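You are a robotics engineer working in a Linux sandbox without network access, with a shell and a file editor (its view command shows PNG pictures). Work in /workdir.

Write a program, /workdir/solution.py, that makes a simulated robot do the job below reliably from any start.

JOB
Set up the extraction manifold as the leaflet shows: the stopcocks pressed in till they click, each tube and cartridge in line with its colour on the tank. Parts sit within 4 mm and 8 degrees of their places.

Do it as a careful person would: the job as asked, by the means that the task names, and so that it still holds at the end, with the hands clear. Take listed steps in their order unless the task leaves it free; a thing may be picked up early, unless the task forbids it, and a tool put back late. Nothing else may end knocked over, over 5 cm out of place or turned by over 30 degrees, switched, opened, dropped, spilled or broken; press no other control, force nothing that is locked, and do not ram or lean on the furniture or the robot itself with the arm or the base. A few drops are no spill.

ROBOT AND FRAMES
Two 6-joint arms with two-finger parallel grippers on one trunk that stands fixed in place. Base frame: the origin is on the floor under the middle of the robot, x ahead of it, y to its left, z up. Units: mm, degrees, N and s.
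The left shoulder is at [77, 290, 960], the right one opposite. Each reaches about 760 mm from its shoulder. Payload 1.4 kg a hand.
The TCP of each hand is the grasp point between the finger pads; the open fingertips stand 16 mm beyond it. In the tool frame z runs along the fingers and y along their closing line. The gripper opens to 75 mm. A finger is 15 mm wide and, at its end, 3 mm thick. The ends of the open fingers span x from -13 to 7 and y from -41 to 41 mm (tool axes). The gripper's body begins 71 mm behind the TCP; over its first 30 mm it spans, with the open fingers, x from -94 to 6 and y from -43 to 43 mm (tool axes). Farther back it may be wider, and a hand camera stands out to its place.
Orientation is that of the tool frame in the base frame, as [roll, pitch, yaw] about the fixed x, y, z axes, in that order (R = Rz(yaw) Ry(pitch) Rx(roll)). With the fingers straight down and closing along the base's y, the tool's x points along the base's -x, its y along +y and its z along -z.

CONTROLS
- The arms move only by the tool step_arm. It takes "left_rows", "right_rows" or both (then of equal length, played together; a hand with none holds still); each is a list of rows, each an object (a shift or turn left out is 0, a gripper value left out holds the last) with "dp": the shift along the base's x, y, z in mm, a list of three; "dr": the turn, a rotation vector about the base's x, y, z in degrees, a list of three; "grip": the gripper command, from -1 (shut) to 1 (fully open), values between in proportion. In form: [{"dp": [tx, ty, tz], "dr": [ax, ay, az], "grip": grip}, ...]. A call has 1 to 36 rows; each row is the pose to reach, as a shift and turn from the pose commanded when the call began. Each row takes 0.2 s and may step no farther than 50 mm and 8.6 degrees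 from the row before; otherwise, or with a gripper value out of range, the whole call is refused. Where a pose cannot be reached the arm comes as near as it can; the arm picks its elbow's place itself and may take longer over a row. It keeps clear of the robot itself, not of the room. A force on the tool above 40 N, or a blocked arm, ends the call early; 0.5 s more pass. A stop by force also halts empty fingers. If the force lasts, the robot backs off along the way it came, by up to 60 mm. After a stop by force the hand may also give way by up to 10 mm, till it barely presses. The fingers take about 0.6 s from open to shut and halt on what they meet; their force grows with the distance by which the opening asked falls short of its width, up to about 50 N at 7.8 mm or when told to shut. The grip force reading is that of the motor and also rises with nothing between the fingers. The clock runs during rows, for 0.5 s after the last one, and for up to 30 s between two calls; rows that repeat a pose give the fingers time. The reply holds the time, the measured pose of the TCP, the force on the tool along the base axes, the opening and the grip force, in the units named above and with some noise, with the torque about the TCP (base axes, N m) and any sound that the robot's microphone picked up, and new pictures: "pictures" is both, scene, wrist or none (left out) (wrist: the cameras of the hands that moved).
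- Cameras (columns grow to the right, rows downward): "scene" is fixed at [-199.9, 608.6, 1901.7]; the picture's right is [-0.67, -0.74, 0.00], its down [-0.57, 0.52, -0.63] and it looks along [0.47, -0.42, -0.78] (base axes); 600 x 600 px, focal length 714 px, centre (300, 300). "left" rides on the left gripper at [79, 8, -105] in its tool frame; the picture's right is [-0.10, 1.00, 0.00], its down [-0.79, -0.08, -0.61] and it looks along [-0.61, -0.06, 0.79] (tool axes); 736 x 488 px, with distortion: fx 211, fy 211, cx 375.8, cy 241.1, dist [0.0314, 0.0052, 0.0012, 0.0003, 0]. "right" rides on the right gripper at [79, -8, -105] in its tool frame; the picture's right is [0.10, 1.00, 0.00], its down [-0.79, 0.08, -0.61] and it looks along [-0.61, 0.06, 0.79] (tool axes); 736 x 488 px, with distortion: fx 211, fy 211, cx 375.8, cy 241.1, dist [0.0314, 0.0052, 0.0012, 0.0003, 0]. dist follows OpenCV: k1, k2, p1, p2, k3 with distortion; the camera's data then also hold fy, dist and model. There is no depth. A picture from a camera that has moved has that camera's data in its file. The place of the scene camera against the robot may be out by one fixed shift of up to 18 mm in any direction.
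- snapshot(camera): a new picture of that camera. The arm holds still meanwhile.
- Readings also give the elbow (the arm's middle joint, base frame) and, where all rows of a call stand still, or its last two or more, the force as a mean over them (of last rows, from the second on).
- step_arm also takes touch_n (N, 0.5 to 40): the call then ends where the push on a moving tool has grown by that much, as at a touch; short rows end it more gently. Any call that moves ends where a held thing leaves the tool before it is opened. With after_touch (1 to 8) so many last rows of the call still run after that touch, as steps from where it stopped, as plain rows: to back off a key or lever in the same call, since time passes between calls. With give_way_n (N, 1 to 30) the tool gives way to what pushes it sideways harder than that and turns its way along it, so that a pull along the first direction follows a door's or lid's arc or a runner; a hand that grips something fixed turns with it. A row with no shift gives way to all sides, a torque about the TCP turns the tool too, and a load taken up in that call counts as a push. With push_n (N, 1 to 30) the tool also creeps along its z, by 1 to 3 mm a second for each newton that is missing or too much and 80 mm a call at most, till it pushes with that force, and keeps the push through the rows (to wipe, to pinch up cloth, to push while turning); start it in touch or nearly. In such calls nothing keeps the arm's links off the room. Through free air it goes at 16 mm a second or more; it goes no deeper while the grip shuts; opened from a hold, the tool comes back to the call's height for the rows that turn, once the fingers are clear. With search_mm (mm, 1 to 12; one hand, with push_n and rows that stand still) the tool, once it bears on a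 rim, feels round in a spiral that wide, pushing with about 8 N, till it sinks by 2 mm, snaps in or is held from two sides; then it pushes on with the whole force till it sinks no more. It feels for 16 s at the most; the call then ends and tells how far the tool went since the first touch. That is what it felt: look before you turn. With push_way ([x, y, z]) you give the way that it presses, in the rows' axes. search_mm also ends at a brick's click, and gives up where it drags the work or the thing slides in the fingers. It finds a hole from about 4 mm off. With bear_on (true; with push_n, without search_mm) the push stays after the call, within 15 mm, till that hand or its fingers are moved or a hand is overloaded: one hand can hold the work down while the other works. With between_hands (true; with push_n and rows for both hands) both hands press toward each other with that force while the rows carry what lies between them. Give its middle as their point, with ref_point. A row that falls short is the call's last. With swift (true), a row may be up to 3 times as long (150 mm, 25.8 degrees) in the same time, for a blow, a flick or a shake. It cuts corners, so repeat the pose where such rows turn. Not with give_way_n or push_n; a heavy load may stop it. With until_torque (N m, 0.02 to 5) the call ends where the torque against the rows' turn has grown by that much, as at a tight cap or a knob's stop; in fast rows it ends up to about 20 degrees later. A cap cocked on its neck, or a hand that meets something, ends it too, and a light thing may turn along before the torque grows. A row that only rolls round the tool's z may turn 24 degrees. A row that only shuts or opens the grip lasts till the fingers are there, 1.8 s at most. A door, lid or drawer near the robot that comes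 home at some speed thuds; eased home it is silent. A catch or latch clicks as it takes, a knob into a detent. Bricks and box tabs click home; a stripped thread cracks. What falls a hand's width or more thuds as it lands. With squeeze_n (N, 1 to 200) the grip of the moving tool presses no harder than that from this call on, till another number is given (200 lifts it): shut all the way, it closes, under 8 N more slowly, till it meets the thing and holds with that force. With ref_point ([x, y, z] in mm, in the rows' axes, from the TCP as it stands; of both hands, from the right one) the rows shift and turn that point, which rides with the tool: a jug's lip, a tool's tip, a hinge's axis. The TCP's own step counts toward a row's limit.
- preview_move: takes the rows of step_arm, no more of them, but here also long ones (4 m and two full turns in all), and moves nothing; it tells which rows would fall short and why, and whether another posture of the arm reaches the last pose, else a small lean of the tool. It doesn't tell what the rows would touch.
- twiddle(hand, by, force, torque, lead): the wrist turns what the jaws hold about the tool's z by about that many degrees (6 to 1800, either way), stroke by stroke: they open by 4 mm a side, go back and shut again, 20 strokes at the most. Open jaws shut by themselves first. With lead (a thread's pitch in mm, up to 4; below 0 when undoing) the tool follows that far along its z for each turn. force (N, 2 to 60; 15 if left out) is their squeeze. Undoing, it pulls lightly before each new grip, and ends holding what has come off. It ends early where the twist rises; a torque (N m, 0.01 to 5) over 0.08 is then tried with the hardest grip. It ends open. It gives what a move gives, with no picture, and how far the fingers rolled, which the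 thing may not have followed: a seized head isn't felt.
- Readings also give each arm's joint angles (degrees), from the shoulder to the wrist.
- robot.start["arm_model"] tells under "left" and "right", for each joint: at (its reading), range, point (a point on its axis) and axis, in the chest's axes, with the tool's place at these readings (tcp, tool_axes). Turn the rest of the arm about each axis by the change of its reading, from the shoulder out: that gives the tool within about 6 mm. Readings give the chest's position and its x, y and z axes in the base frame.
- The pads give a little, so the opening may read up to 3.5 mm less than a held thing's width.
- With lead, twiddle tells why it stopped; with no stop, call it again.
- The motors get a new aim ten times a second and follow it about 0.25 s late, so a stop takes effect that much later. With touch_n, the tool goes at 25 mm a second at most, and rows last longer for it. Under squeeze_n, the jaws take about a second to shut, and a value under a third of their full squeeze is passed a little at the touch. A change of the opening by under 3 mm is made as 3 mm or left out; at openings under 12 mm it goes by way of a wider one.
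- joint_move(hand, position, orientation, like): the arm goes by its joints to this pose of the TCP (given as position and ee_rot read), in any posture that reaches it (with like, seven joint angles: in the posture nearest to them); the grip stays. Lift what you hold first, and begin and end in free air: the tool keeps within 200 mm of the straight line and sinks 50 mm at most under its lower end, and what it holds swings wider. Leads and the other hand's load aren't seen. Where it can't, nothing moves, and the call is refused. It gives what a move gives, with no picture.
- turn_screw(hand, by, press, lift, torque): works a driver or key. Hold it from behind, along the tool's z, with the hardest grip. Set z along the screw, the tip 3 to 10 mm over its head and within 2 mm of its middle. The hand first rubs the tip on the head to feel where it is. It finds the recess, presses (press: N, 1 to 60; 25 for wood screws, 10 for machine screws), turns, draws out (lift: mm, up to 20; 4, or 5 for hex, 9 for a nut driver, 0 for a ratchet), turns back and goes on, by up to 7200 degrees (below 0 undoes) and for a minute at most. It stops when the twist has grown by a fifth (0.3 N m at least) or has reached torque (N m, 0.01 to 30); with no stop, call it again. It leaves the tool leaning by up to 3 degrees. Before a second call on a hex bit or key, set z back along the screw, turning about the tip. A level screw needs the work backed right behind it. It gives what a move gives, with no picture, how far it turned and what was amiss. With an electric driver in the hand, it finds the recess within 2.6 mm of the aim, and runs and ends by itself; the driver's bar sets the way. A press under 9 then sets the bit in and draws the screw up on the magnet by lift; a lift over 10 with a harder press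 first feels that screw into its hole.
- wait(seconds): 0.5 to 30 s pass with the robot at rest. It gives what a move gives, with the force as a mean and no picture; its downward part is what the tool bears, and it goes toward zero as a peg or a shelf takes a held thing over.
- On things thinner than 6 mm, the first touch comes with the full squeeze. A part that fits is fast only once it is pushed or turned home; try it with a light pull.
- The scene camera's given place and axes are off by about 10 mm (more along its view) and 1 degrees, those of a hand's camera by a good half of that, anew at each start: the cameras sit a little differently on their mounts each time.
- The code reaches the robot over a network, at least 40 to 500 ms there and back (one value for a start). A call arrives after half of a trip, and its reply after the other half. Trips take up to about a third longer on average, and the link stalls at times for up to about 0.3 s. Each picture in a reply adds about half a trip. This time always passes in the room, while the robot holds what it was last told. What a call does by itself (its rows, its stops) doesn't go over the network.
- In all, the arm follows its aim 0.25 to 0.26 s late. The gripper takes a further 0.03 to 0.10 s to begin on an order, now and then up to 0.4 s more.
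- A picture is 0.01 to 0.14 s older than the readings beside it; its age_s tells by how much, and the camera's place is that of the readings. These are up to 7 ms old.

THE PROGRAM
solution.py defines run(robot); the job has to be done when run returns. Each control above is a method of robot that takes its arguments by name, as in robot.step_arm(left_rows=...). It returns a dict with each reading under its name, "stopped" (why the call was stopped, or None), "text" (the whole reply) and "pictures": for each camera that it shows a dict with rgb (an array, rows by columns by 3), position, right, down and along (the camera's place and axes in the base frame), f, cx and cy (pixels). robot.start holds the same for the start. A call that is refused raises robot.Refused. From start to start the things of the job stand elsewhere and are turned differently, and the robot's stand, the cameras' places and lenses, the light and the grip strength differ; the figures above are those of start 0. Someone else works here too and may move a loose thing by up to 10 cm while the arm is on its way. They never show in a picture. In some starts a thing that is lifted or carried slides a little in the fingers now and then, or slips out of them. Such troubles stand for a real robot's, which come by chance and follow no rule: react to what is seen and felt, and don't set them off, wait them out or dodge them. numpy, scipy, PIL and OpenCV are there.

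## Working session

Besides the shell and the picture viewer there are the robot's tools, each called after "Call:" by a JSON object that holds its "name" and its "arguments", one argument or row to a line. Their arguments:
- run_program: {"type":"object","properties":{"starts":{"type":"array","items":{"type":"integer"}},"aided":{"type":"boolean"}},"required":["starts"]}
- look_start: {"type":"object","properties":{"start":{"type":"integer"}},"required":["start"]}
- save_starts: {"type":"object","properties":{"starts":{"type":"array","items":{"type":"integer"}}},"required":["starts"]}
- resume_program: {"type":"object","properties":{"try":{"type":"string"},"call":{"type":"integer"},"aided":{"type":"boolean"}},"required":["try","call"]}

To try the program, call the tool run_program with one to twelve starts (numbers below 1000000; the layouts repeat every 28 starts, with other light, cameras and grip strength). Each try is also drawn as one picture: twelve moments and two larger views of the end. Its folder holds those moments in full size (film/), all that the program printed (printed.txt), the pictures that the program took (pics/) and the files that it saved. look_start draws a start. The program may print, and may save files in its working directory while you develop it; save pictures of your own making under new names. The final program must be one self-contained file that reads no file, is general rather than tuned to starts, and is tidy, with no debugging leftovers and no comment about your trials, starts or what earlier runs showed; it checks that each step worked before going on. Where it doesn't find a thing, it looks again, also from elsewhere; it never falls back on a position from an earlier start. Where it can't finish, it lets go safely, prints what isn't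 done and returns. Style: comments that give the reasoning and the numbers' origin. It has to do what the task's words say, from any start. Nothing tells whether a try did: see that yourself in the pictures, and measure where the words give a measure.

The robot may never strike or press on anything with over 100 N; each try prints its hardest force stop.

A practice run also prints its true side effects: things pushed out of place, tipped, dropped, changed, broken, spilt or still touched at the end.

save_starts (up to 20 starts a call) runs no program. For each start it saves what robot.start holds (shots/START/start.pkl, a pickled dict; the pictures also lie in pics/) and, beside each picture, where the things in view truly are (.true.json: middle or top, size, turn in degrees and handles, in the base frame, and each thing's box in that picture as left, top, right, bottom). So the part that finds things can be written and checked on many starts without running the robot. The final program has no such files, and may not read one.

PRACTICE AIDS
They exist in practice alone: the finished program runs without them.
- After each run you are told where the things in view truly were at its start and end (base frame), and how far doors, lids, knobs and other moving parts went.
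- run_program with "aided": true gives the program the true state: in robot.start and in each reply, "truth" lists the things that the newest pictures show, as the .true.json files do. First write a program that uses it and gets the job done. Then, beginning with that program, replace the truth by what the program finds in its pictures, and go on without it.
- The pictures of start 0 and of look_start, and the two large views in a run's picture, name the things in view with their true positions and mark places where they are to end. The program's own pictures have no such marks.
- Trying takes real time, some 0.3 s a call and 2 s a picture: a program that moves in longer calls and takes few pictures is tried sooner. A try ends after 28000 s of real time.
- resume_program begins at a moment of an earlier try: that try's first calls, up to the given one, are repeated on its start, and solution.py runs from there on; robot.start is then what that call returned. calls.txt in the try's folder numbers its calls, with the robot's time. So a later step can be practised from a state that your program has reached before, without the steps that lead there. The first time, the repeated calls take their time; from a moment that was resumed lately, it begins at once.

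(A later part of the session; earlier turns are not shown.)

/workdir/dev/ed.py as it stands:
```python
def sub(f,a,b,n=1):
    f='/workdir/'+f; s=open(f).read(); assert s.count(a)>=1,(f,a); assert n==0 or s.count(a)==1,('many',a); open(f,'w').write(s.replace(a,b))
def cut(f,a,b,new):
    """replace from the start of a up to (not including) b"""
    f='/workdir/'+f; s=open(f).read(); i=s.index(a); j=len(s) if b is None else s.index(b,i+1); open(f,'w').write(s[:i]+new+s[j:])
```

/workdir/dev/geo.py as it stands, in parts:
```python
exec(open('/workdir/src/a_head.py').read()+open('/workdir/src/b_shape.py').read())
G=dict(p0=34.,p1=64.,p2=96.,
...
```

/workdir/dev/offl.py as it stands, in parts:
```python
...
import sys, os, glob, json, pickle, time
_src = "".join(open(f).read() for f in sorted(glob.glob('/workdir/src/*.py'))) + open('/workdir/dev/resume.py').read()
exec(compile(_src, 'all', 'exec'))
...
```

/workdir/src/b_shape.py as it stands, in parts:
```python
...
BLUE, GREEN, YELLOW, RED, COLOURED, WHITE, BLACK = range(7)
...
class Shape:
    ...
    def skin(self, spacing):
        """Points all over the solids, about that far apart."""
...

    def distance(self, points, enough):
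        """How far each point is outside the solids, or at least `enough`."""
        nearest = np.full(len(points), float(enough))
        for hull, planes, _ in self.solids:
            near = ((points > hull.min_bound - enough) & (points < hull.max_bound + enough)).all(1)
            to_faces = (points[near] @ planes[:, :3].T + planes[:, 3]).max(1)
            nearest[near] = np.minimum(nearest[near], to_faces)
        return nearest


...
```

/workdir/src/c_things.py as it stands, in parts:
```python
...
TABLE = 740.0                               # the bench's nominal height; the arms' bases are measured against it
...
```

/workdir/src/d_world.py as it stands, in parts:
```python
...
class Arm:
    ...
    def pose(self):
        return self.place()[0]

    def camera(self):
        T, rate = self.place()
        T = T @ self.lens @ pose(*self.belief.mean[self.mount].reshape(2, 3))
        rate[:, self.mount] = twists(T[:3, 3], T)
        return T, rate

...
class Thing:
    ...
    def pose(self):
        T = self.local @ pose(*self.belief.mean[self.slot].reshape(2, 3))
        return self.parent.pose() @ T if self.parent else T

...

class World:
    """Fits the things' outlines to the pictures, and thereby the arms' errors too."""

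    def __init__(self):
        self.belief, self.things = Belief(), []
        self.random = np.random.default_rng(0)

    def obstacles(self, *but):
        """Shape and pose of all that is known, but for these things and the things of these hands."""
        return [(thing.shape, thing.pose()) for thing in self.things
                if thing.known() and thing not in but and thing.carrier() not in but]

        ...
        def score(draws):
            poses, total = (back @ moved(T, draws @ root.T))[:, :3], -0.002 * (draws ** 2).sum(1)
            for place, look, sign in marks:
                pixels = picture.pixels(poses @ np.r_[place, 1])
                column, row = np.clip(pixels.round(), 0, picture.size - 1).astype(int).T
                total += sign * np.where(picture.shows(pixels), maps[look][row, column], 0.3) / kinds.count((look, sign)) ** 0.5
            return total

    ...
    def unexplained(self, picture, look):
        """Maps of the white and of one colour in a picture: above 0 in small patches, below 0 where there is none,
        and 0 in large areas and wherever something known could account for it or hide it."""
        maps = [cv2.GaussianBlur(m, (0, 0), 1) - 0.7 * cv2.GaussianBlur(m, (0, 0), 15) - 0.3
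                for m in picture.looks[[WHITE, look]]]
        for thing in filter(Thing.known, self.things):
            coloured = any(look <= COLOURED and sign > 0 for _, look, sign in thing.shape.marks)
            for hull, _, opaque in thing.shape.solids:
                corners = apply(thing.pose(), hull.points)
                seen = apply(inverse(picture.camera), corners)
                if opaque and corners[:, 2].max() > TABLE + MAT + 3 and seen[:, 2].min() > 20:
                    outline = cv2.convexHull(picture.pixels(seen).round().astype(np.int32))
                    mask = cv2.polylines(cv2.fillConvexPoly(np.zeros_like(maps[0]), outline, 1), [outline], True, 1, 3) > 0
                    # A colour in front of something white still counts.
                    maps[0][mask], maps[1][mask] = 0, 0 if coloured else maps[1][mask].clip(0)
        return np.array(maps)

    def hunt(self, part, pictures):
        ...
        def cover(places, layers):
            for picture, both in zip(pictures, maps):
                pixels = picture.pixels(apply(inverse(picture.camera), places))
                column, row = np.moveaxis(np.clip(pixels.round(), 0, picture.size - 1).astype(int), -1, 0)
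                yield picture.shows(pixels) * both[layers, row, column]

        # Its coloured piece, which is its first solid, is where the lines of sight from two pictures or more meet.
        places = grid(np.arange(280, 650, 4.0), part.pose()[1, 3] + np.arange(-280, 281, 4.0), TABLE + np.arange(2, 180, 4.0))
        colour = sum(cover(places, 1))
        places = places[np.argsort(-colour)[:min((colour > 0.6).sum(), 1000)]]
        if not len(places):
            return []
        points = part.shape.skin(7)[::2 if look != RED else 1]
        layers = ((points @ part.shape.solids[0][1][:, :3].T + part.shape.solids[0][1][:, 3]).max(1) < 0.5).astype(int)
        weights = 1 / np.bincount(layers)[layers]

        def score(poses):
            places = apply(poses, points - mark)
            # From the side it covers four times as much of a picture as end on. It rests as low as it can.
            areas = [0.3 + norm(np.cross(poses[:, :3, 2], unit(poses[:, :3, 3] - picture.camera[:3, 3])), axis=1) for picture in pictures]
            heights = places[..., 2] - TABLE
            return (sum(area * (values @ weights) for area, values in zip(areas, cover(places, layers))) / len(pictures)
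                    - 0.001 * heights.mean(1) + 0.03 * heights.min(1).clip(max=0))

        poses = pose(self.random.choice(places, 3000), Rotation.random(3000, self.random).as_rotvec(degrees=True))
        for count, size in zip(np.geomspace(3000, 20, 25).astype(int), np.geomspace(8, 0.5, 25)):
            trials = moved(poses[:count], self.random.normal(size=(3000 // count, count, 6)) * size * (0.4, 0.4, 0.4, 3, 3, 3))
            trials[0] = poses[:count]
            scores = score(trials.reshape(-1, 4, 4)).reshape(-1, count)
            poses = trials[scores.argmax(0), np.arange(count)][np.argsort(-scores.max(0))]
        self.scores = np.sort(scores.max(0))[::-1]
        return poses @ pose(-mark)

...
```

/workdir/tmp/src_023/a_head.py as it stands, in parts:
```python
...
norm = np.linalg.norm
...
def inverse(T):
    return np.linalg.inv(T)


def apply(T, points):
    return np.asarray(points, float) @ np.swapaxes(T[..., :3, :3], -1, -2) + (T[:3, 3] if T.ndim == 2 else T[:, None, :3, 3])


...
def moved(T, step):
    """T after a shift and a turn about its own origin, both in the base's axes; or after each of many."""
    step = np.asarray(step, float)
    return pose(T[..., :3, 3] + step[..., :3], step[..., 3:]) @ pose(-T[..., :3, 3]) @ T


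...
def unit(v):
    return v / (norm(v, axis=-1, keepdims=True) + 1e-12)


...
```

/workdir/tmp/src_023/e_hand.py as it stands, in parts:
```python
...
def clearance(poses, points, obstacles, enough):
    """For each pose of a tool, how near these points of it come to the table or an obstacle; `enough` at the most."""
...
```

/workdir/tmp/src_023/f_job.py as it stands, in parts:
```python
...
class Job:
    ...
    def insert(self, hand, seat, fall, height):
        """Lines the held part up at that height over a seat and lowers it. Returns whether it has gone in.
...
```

View /workdir/tmp/s0.png

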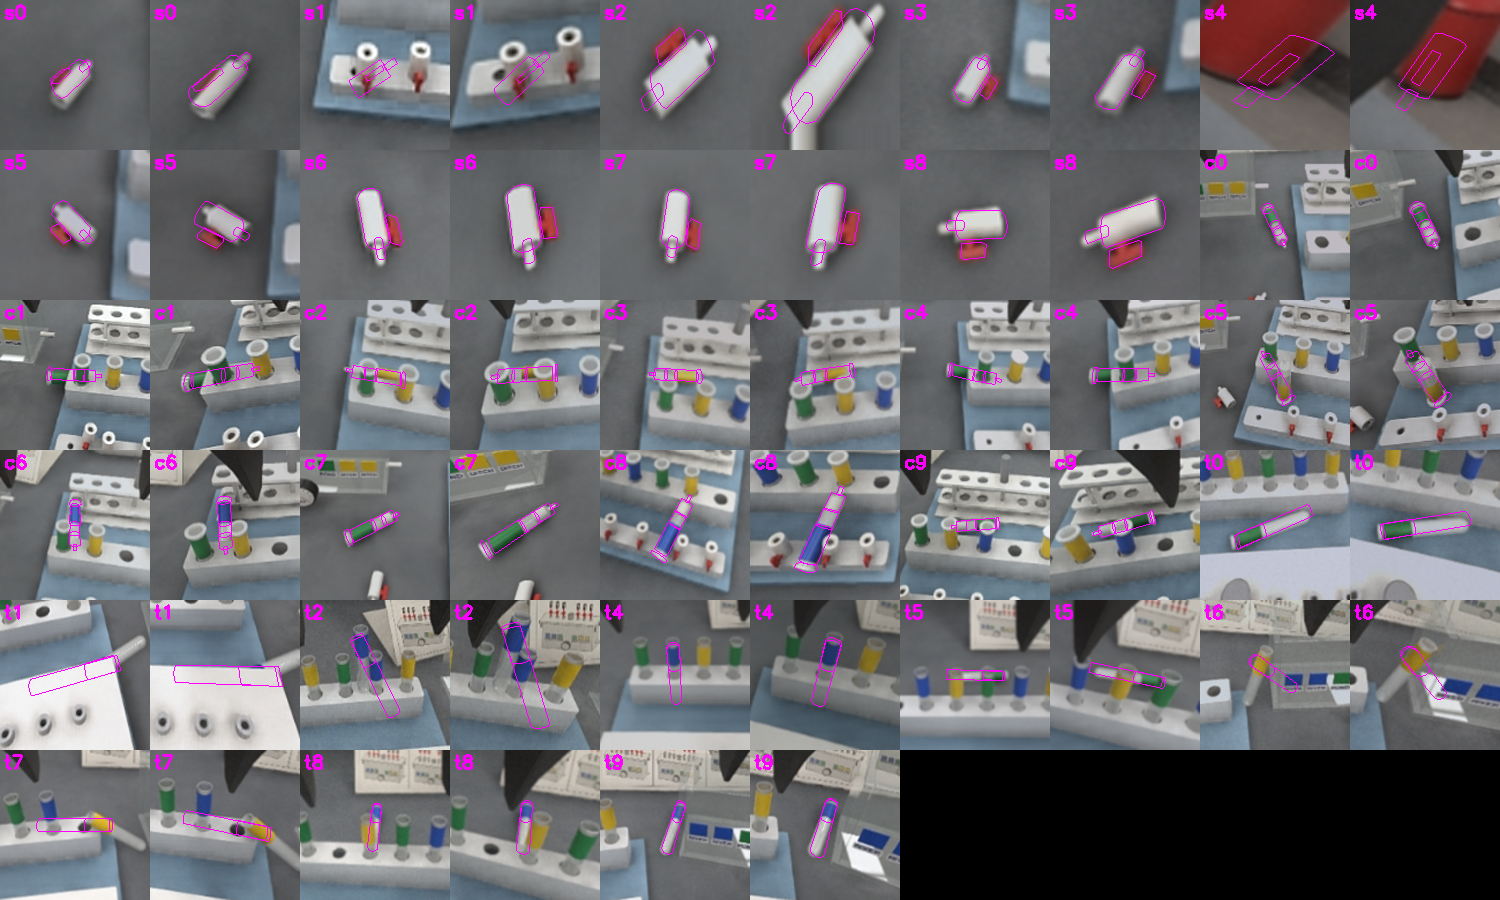

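```bash
cd /workdir/dev; export OMP_NUM_THREADS=1 OPENBLAS_NUM_THREADS=1; cat > /tmp/e1.py <<'EOF'
import sys; sys.path.insert(0,'/workdir/dev')
from ed import *
sub('src/b_shape.py','''    def distance(self, points, enough):''','''    def patches(self, count, random):
        """That many equal patches of its outside: their places, their normals, and which solid each is on."""
        hulls = [hull for hull, _, _ in self.solids]
        corners = np.vstack([hull.points[hull.simplices] for hull in hulls])
        normals = np.vstack([hull.equations[:, :3] for hull in hulls])
        owners = np.repeat(np.arange(len(hulls)), [len(hull.simplices) for hull in hulls])
        areas = norm(np.cross(corners[:, 1] - corners[:, 0], corners[:, 2] - corners[:, 0]), axis=1).cumsum()
        faces = np.searchsorted(areas, (np.arange(count) + 0.5) / count * areas[-1])
        places = np.einsum("nk,nki->ni", random.dirichlet(np.ones(3), count), corners[faces])
        outside = self.distance(places + 0.05 * normals[faces], 1) > 0
        return places[outside], normals[faces][outside], owners[faces][outside]

    def distance(self, points, enough):''')
cut('src/d_world.py','''        points = part.shape.skin(7)[''','''        poses = pose(self.random.choice''','''        def score(poses, count):
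            points, normals, solids = part.shape.patches(count, self.random)
            places, coloured = apply(poses, points - mark), solids == 0
            # Each patch counts by the area that it turns to the camera; the two pieces count alike, whatever their size.
            weights = 1 / np.where(coloured, coloured.sum(), (~coloured).sum()) / len(pictures)
            total = sum((values * (unit(apply(inverse(poses), [picture.camera[:3, 3]]))[:, 0] @ normals.T).clip(0)) @ weights
                        for picture, values in zip(pictures, cover(places, coloured.astype(int))))
            # It cannot be in the table, and most likely it lies level.
            return total + 0.01 * (places[..., 2].min(1) - TABLE + 1).clip(max=0) + LEVEL * np.exp(-(poses[:, 2, 2] / 0.1) ** 2)

''')
cut('src/d_world.py','''        for count, size in zip(np.geomspace(3000''','''            poses = trials[scores''','''        for count, size in zip(np.geomspace(3000, 10, 25).astype(int), np.geomspace(8, 0.5, 25)):
            trials = moved(poses[:count], self.random.normal(size=(int(60 / count ** 0.5), count, 6)) * size * (0.4, 0.4, 0.4, 3, 3, 3))
            trials[0] = poses[:count]
            scores = score(trials.reshape(-1, 4, 4), int(4000 / count ** 0.5)).reshape(-1, count)
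''')
sub('src/d_world.py','class World:','LEVEL=0.01\nclass World:')
EOF
python /tmp/e1.py; python t37.py 6 sct 0 1 2 3 4 5 6 7 8 9
```

```text
0 s mid [387. -92. 746.] err [-2.  1.  1.] axis [-0.92  0.38  0.03] y [-0.36 -0.88  0.31] score [0.16 0.15 0.15] 2.9s
1 s mid [ 375. -182.  756.] err [-12.  -3. -15.] axis [0.11 0.99 0.02] y [-0.61  0.08 -0.79] score [0.05 0.04 0.04] 2.6s
2 s mid [ 309. -100.  747.] err  axis [-0.64  0.77  0.01] y [-0.72 -0.61  0.34] score [0.12 0.12 0.11] 2.6s
3 s mid [ 366. -100.  746.] err [-1.  1.  1.] axis [ 0.98 -0.2   0.02] y [0.19 0.95 0.24] score [0.2  0.19 0.19] 2.6s
4 s mid [ 429. -381.  913.] err  axis [-0.32  0.95 -0.01] y [-0.31 -0.11 -0.94] score [0.02 0.02 0.02] 2.2s
5 s mid [ 428. -102.  745.] err [ 0. -1.  0.] axis [-0.65 -0.76  0.  ] y [ 0.73 -0.63  0.27] score [0.22 0.21 0.21] 2.5s
6 s mid [ 310. -216.  746.] err [-15.  -2.   1.] axis [ 0.98  0.17 -0.04] y [-0.15  0.93  0.34] score [0.14 0.14 0.13] 2.4s
7 s mid [393. -78. 748.] err [ 3. -1.  3.] axis [ 1.   -0.05 -0.01] y [0.05 0.92 0.4 ] score [0.14 0.14 0.13] 2.4s
8 s mid [ 315. -155.  746.] err  axis [ 0.19 -0.98  0.01] y [0.98 0.19 0.  ] score [0.14 0.14 0.14] 2.4s
0 c mid [ 498. -102.  748.] err [-1.  5. -0.] axis [0.9  0.43 0.02] y  score [0.09 0.08 0.08] 2.2s
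1 c mid [ 477. -147.  753.] err [ 1.  1. -3.] axis [-0.08  1.   -0.  ] y  score [0.09 0.09 0.08] 2.3s
2 c mid [ 490. -179.  753.] err [ 1. -4. -3.] axis [-0.11 -0.99  0.02] y  score [0.05 0.04 0.04] 2.3s
3 c mid [ 509. -162.  750.] err [ 5. -4. -6.] axis [ 0.11 -0.99  0.01] y  score [0.09 0.08 0.07] 1.9s
4 c mid [ 513. -223.  757.] err [ -7. -14.   1.] axis [0.14 0.99 0.01] y  score [0.09 0.09 0.09] 1.7s
5 c mid [ 456. -191.  757.] err [ 22. -11. -28.] axis [-0.87  0.5  -0.01] y  score [0.05 0.04 0.03] 2.0s
6 c mid [ 540. -198.  773.] err [19. -9.  7.] axis [-1.    0.04 -0.01] y  score [0.13 0.12 0.12] 2.1s
7 c mid [468. -61. 749.] err [ 3. -8.  1.] axis [-0.6   0.8   0.01] y  score [0.13 0.13 0.12] 2.1s
8 c mid [ 391. -299.  767.] err [  1.   7. -10.] axis [-0.94  0.34 -0.01] y  score [0.08 0.08 0.07] 2.2s
9 c mid [ 502. -237.  751.] err [12. -4. -5.] axis [ 0.24 -0.97  0.  ] y  score [0.06 0.06 0.06] 2.1s
0 t mid [507. 352. 752.] err [-6.  7. -4.] axis [-0.26  0.97  0.01] y  score [0.15 0.13 0.12] 1.6s
1 t mid [472. 254. 765.] err [-22.  47.   9.] axis [ 0.32 -0.95  0.  ] y  score [0.01 0.   0.  ] 1.4s
2 t mid [557. 315. 900.] err [-0. -5. 62.] axis [ 0.05  0.05 -1.  ] y  score [0.07 0.06 0.05] 1.7s
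3 t none
4 t mid [607. 363. 799.] err [ 10. -14.   1.] axis [0.07 0.   1.  ] y  score [0.1  0.09 0.08] 1.3s
5 t mid [630. 344. 751.] err [-10.   4.   3.] axis [-0.11 -0.99 -0.02] y  score [0.08 0.07 0.06] 1.7s
6 t mid [542. 176. 855.] err [ -6. -27.  59.] axis [ 0.01  0.22 -0.97] y  score [0.06 0.05 0.03] 1.7s
7 t mid [543. 265. 786.] err [18. 44.  9.] axis [-0.15 -0.99 -0.02] y  score [0.1  0.1  0.09] 1.4s
8 t mid [604. 369. 750.] err [-14.   8.   2.] axis [ 0.98 -0.19 -0.  ] y  score [0.09 0.09 0.08] 1.7s
9 t mid [607. 180. 749.] err [ 8. -2.  1.] axis [ 0.92 -0.38 -0.01] y  score [0.09 0.07 0.06] 1.7s
```

View /workdir/tmp/s0.png

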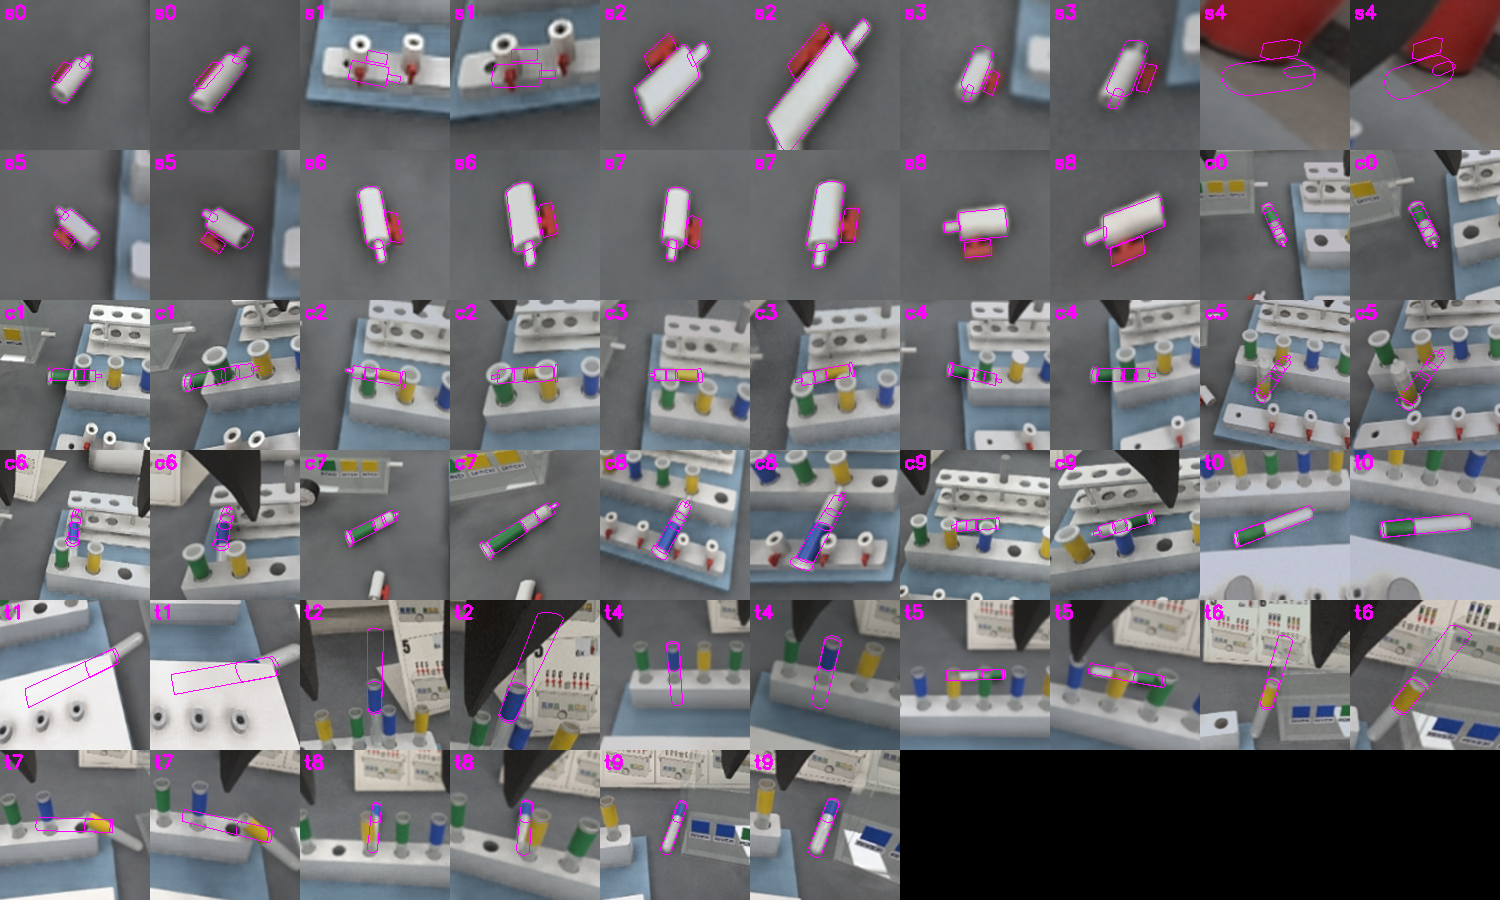

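```bash
cd /workdir/dev; export OMP_NUM_THREADS=1 OPENBLAS_NUM_THREADS=1; cat > /tmp/e1.py <<'EOF'
import sys; sys.path.insert(0,'/workdir/dev')
from ed import *
sub('src/d_world.py','''        maps = [cv2.GaussianBlur(m, (0, 0), 1) - 0.7 * cv2.GaussianBlur(m, (0, 0), 15) - 0.3
                for m in picture.looks[[WHITE, look]]]
''','''        # A tube's milky glass is but a third lighter than the table.
        pale = np.clip(((picture.rgb / picture.GREY).min(2) - 1.1) / 0.3, 0, 1)
        maps = [cv2.GaussianBlur(m, (0, 0), 1) - 0.6 * cv2.GaussianBlur(m, (0, 0), 15) - 0.4 for m in (pale, picture.looks[look])]
''')
cut('src/d_world.py','''            # It cannot be in the table''','''        poses = pose(self.random.choice''','''            # It cannot be inside anything, it rests low, and most likely it lies level.
            room = clearance(poses, spine - mark, obstacles, 4)
            return total + 0.005 * (room - 4) - 0.0002 * (places[..., 2].mean(1) - TABLE) + LEVEL * np.exp(-(poses[:, 2, 2] / 0.1) ** 2)

''')
sub('src/d_world.py','''        def score(poses, count):''','''        obstacles = self.obstacles()
        spine = np.outer(np.linspace(12, max(hull.max_bound[2] for hull, _, _ in part.shape.solids), 6), Z)

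        def score(poses, count):''')
sub('src/d_world.py','''            trials[0] = poses[:count]
''','''            # Upside down it looks much the same, so that is tried too.
            trials[0], trials[-1] = poses[:count], trials[-1] @ pose(degrees=180 * Y)
''')
sub('src/d_world.py','int(60 / count ** 0.5)','int(60 / count ** 0.5) + 2')
sub('src/d_world.py','LEVEL=0.01','LEVEL=0.005')
EOF
python /tmp/e1.py; python t37.py 6 sct 0 1 2 3 4 5 6 7 8 9
```

```text
0 s mid [387. -93. 748.] err [-2.  0.  3.] axis [-0.91  0.28  0.32] y [-0.2  -0.95  0.26] score [0.12 0.12 0.12] 4.4s
1 s mid [ 371. -182.  765.] err [-16.  -3.  -6.] axis [ 0.1   1.   -0.01] y [-0.99  0.1  -0.02] score [0.03 0.03 0.03] 4.6s
2 s mid [ 309. -100.  745.] err  axis [-0.63  0.78 -0.01] y [-0.74 -0.59  0.32] score [0.1 0.1 0.1] 4.8s
3 s mid [ 369. -102.  746.] err [ 2. -1.  1.] axis [-0.95  0.32  0.03] y [0.31 0.89 0.33] score [0.18 0.17 0.17] 4.7s
4 s mid [ 431. -381.  912.] err  axis [ 0.39 -0.92  0.01] y [-0.13 -0.06 -0.99] score [-0.04 -0.04 -0.04] 4.1s
5 s mid [ 429. -101.  745.] err [ 1. -0.  0.] axis [-0.64 -0.77  0.03] y [ 0.75 -0.61  0.26] score [0.18 0.18 0.18] 4.3s
6 s mid [ 310. -216.  745.] err [-15.  -2.  -0.] axis [ 0.99  0.16 -0.  ] y [-0.15  0.92  0.36] score [0.11 0.11 0.11] 4.3s
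7 s mid [394. -78. 745.] err [ 4. -1. -0.] axis [ 1.   -0.05 -0.02] y [0.05 0.89 0.45] score [0.11 0.11 0.11] 4.3s
8 s mid [ 316. -154.  745.] err  axis [ 0.25 -0.97 -0.01] y [0.96 0.25 0.14] score [0.12 0.12 0.11] 4.3s
0 c mid [ 499. -102.  746.] err [ 0.  5. -2.] axis [0.9  0.44 0.03] y  score [0.08 0.08 0.08] 4.0s
1 c mid [ 478. -147.  753.] err [ 2.  1. -3.] axis [-0.09  1.    0.01] y  score [0.07 0.06 0.06] 4.0s
2 c mid [ 490. -179.  752.] err [ 1. -4. -4.] axis [-0.13 -0.99  0.01] y  score [0.04 0.04 0.04] 3.9s
3 c mid [ 507. -162.  754.] err [ 3. -4. -2.] axis [ 0.1  -0.99  0.04] y  score [0.08 0.07 0.07] 3.2s
4 c mid [ 518. -223.  754.] err [ -2. -14.  -2.] axis [0.04 1.   0.03] y  score [0.07 0.07 0.07] 3.1s
5 c mid [ 432. -203.  776.] err [ -2. -23.  -9.] axis [-0.13  0.99  0.  ] y  score [0.01 0.01 0.  ] 3.7s
6 c mid [ 508. -198.  765.] err [-13.  -9.  -1.] axis [0.93 0.04 0.37] y  score [0.1  0.1  0.09] 3.6s
7 c mid [469. -60. 746.] err [ 4. -7. -2.] axis [-0.63  0.77  0.09] y  score [0.14 0.13 0.13] 3.8s
8 c mid [ 388. -300.  773.] err [-2.  6. -4.] axis [-0.94  0.35  0.01] y  score [0.07 0.06 0.06] 3.9s
9 c mid [ 500. -236.  752.] err [10. -3. -4.] axis [ 0.23 -0.97  0.  ] y  score [0.05 0.05 0.04] 3.9s
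0 t mid [507. 352. 752.] err [-6.  7. -4.] axis [-0.26  0.96 -0.  ] y  score [0.12 0.12 0.12] 2.9s
1 t mid [495. 211. 754.] err [ 1.  4. -2.] axis [-0.56  0.79  0.26] y  score [0.02 0.02 0.02] 2.4s
2 t mid [544. 306. 839.] err [-13. -14.   1.] axis [0.73 0.35 0.59] y  score [0.03 0.03 0.01] 2.9s
3 t none
4 t mid [580. 349. 819.] err [-17. -28.  21.] axis [0.9  0.43 0.01] y  score [0.05 0.04 0.04] 2.4s
5 t mid [634. 344. 746.] err [-6.  4. -2.] axis [-0.12 -0.99 -0.01] y  score [0.07 0.06 0.06] 2.8s
6 t mid [543. 176. 853.] err [ -5. -27.  57.] axis [-0.    0.24 -0.97] y  score [0.03 0.02 0.01] 2.9s
7 t mid [532. 215. 776.] err [ 7. -6. -1.] axis [-0.06  0.69  0.73] y  score [0.11 0.1  0.1 ] 2.4s
8 t mid [609. 369. 746.] err [-9.  8. -2.] axis [ 0.98 -0.2   0.02] y  score [0.08 0.08 0.07] 3.0s
9 t mid [611. 179. 746.] err [12. -3. -2.] axis [ 0.92 -0.38 -0.03] y  score [0.08 0.07 0.06] 3.1s
```

View /workdir/tmp/s0.png

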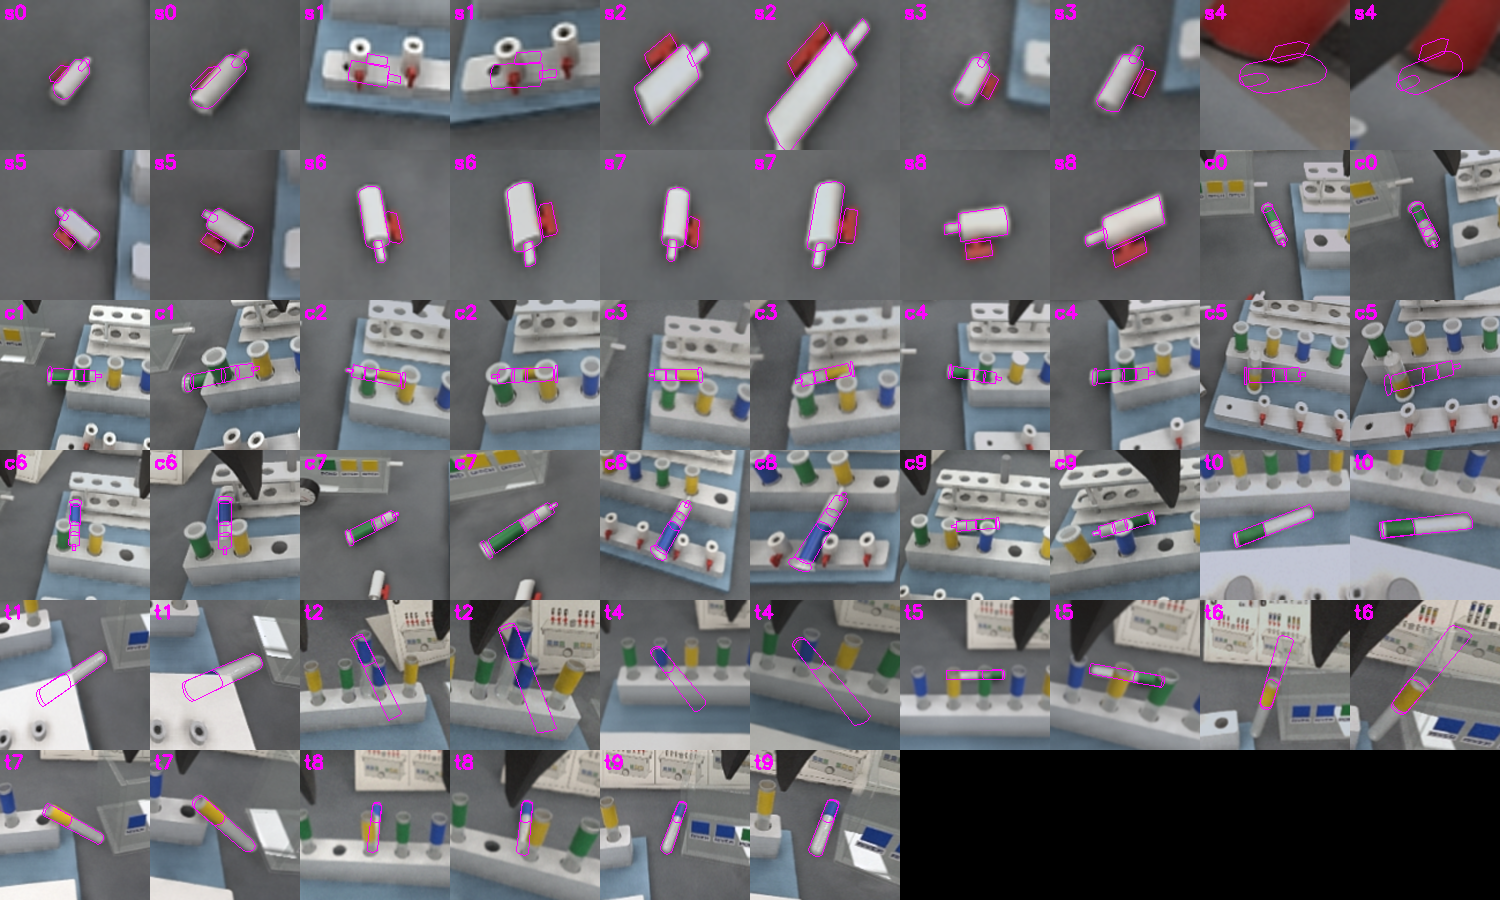

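```bash
cd /workdir; cat runs/02[01]_*/log.txt | grep '\* plan stopcock' | sed 's/.*\(left\|right\) (\([-0-9]*\), \([0-9]*\)).*/\1 \2 \3/' | sort | uniq -c | sort -k2,2 -k3,3n | awk '{printf "%s:%s/%s×%s  ", substr($2,1,1),$3,$4,$1}'; echo; sed -n '/def unexplained/,/def see/p' src/d_world.py
```

```text
l:50/40×1  l:50/30×3  l:50/35×4  l:60/20×2  l:60/30×4  l:60/35×4  l:60/40×4  l:70/45×1  l:70/55×1  l:70/20×2  l:70/35×3  l:70/50×3  l:70/30×6  l:70/40×6  l:80/25×1  l:80/35×2  l:90/30×1  r:90/25×1  r:90/40×1  r:90/35×4  r:90/30×6  r:100/55×1  r:100/50×2  r:100/30×3  r:100/35×6  r:100/40×9  r:110/30×1  r:110/50×3  r:110/35×5  r:110/55×9  r:110/40×14  r:110/45×14  r:120/50×1  r:120/35×2  r:120/45×5  r:120/40×6  r:120/55×7  r:130/55×1  
    def unexplained(self, picture, look):
        """Maps of the white and of one colour in a picture: above 0 in small patches, below 0 where there is none,
        and 0 in large areas and wherever something known could account for it or hide it."""
        # A tube's milky glass is but a third lighter than the table.
        pale = np.clip(((picture.rgb / picture.GREY).min(2) - 1.1) / 0.3, 0, 1)
        maps = [cv2.GaussianBlur(m, (0, 0), 1) - 0.6 * cv2.GaussianBlur(m, (0, 0), 15) - 0.4 for m in (pale, picture.looks[look])]
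        for thing in filter(Thing.known, self.things):
            coloured = any(look <= COLOURED and sign > 0 for _, look, sign in thing.shape.marks)
            for hull, _, opaque in thing.shape.solids:
                corners = apply(thing.pose(), hull.points)
                seen = apply(inverse(picture.camera), corners)
                if opaque and corners[:, 2].max() > TABLE + MAT + 3 and seen[:, 2].min() > 20:
                    outline = cv2.convexHull(picture.pixels(seen).round().astype(np.int32))
                    mask = cv2.polylines(cv2.fillConvexPoly(np.zeros_like(maps[0]), outline, 1), [outline], True, 1, 3) > 0
                    # A colour in front of something white still counts.
                    maps[0][mask], maps[1][mask] = 0, 0 if coloured else maps[1][mask].clip(0)
        return np.array(maps)

    def hunt(self, part, pictures):
        """Where a fallen part may be, any way up: the pose in which it covers most of what is unexplained."""
        (mark, look, _), = part.shape.marks
        maps = [self.unexplained(picture, look if look == RED else part.colour()) for picture in pictures]

        def cover(places, layers):
            for picture, both in zip(pictures, maps):
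                pixels = picture.pixels(apply(inverse(picture.camera), places))
                column, row = np.moveaxis(np.clip(pixels.round(), 0, picture.size - 1).astype(int), -1, 0)
                yield picture.shows(pixels) * both[layers, row, column]

        # Its coloured piece, which is its first solid, is where the lines of sight from two pictures or more meet.
        places = grid(np.arange(280, 650, 4.0), part.pose()[1, 3] + np.arange(-280, 281, 4.0), TABLE + np.arange(2, 180, 4.0))
        colour = sum(cover(places, 1))
        places = places[np.argsort(-colour)[:min((colour > 0.6).sum(), 1000)]]
        if not len(places):
            return []
        obstacles = self.obstacles()
        spine = np.outer(np.linspace(12, max(hull.max_bound[2] for hull, _, _ in part.shape.solids), 6), Z)

        def score(poses, count):
            points, normals, solids = part.shape.patches(count, self.random)
            places, coloured = apply(poses, points - mark), solids == 0
            # Each patch counts by the area that it turns to the camera; the two pieces count alike, whatever their size.
            weights = 1 / np.where(coloured, coloured.sum(), (~coloured).sum()) / len(pictures)
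            total = sum((values * (unit(apply(inverse(poses), [picture.camera[:3, 3]]))[:, 0] @ normals.T).clip(0)) @ weights
                        for picture, values in zip(pictures, cover(places, coloured.astype(int))))
            # It cannot be inside anything, it rests low, and most likely it lies level.
            room = clearance(poses, spine - mark, obstacles, 4)
            return total + 0.005 * (room - 4) - 0.0002 * (places[..., 2].mean(1) - TABLE) + LEVEL * np.exp(-(poses[:, 2, 2] / 0.1) ** 2)

        poses = pose(self.random.choice(places, 3000), Rotation.random(3000, self.random).as_rotvec(degrees=True))
        for count, size in zip(np.geomspace(3000, 10, 25).astype(int), np.geomspace(8, 0.5, 25)):
            trials = moved(poses[:count], self.random.normal(size=(int(60 / count ** 0.5) + 2, count, 6)) * size * (0.4, 0.4, 0.4, 3, 3, 3))
            # Upside down it looks much the same, so that is tried too.
            trials[0], trials[-1] = poses[:count], trials[-1] @ pose(degrees=180 * Y)
            scores = score(trials.reshape(-1, 4, 4), int(4000 / count ** 0.5)).reshape(-1, count)
            poses = trials[scores.argmax(0), np.arange(count)][np.argsort(-scores.max(0))]
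        self.scores = np.sort(scores.max(0))[::-1]
        return poses @ pose(-mark)

    def see(self, arm, data):
```

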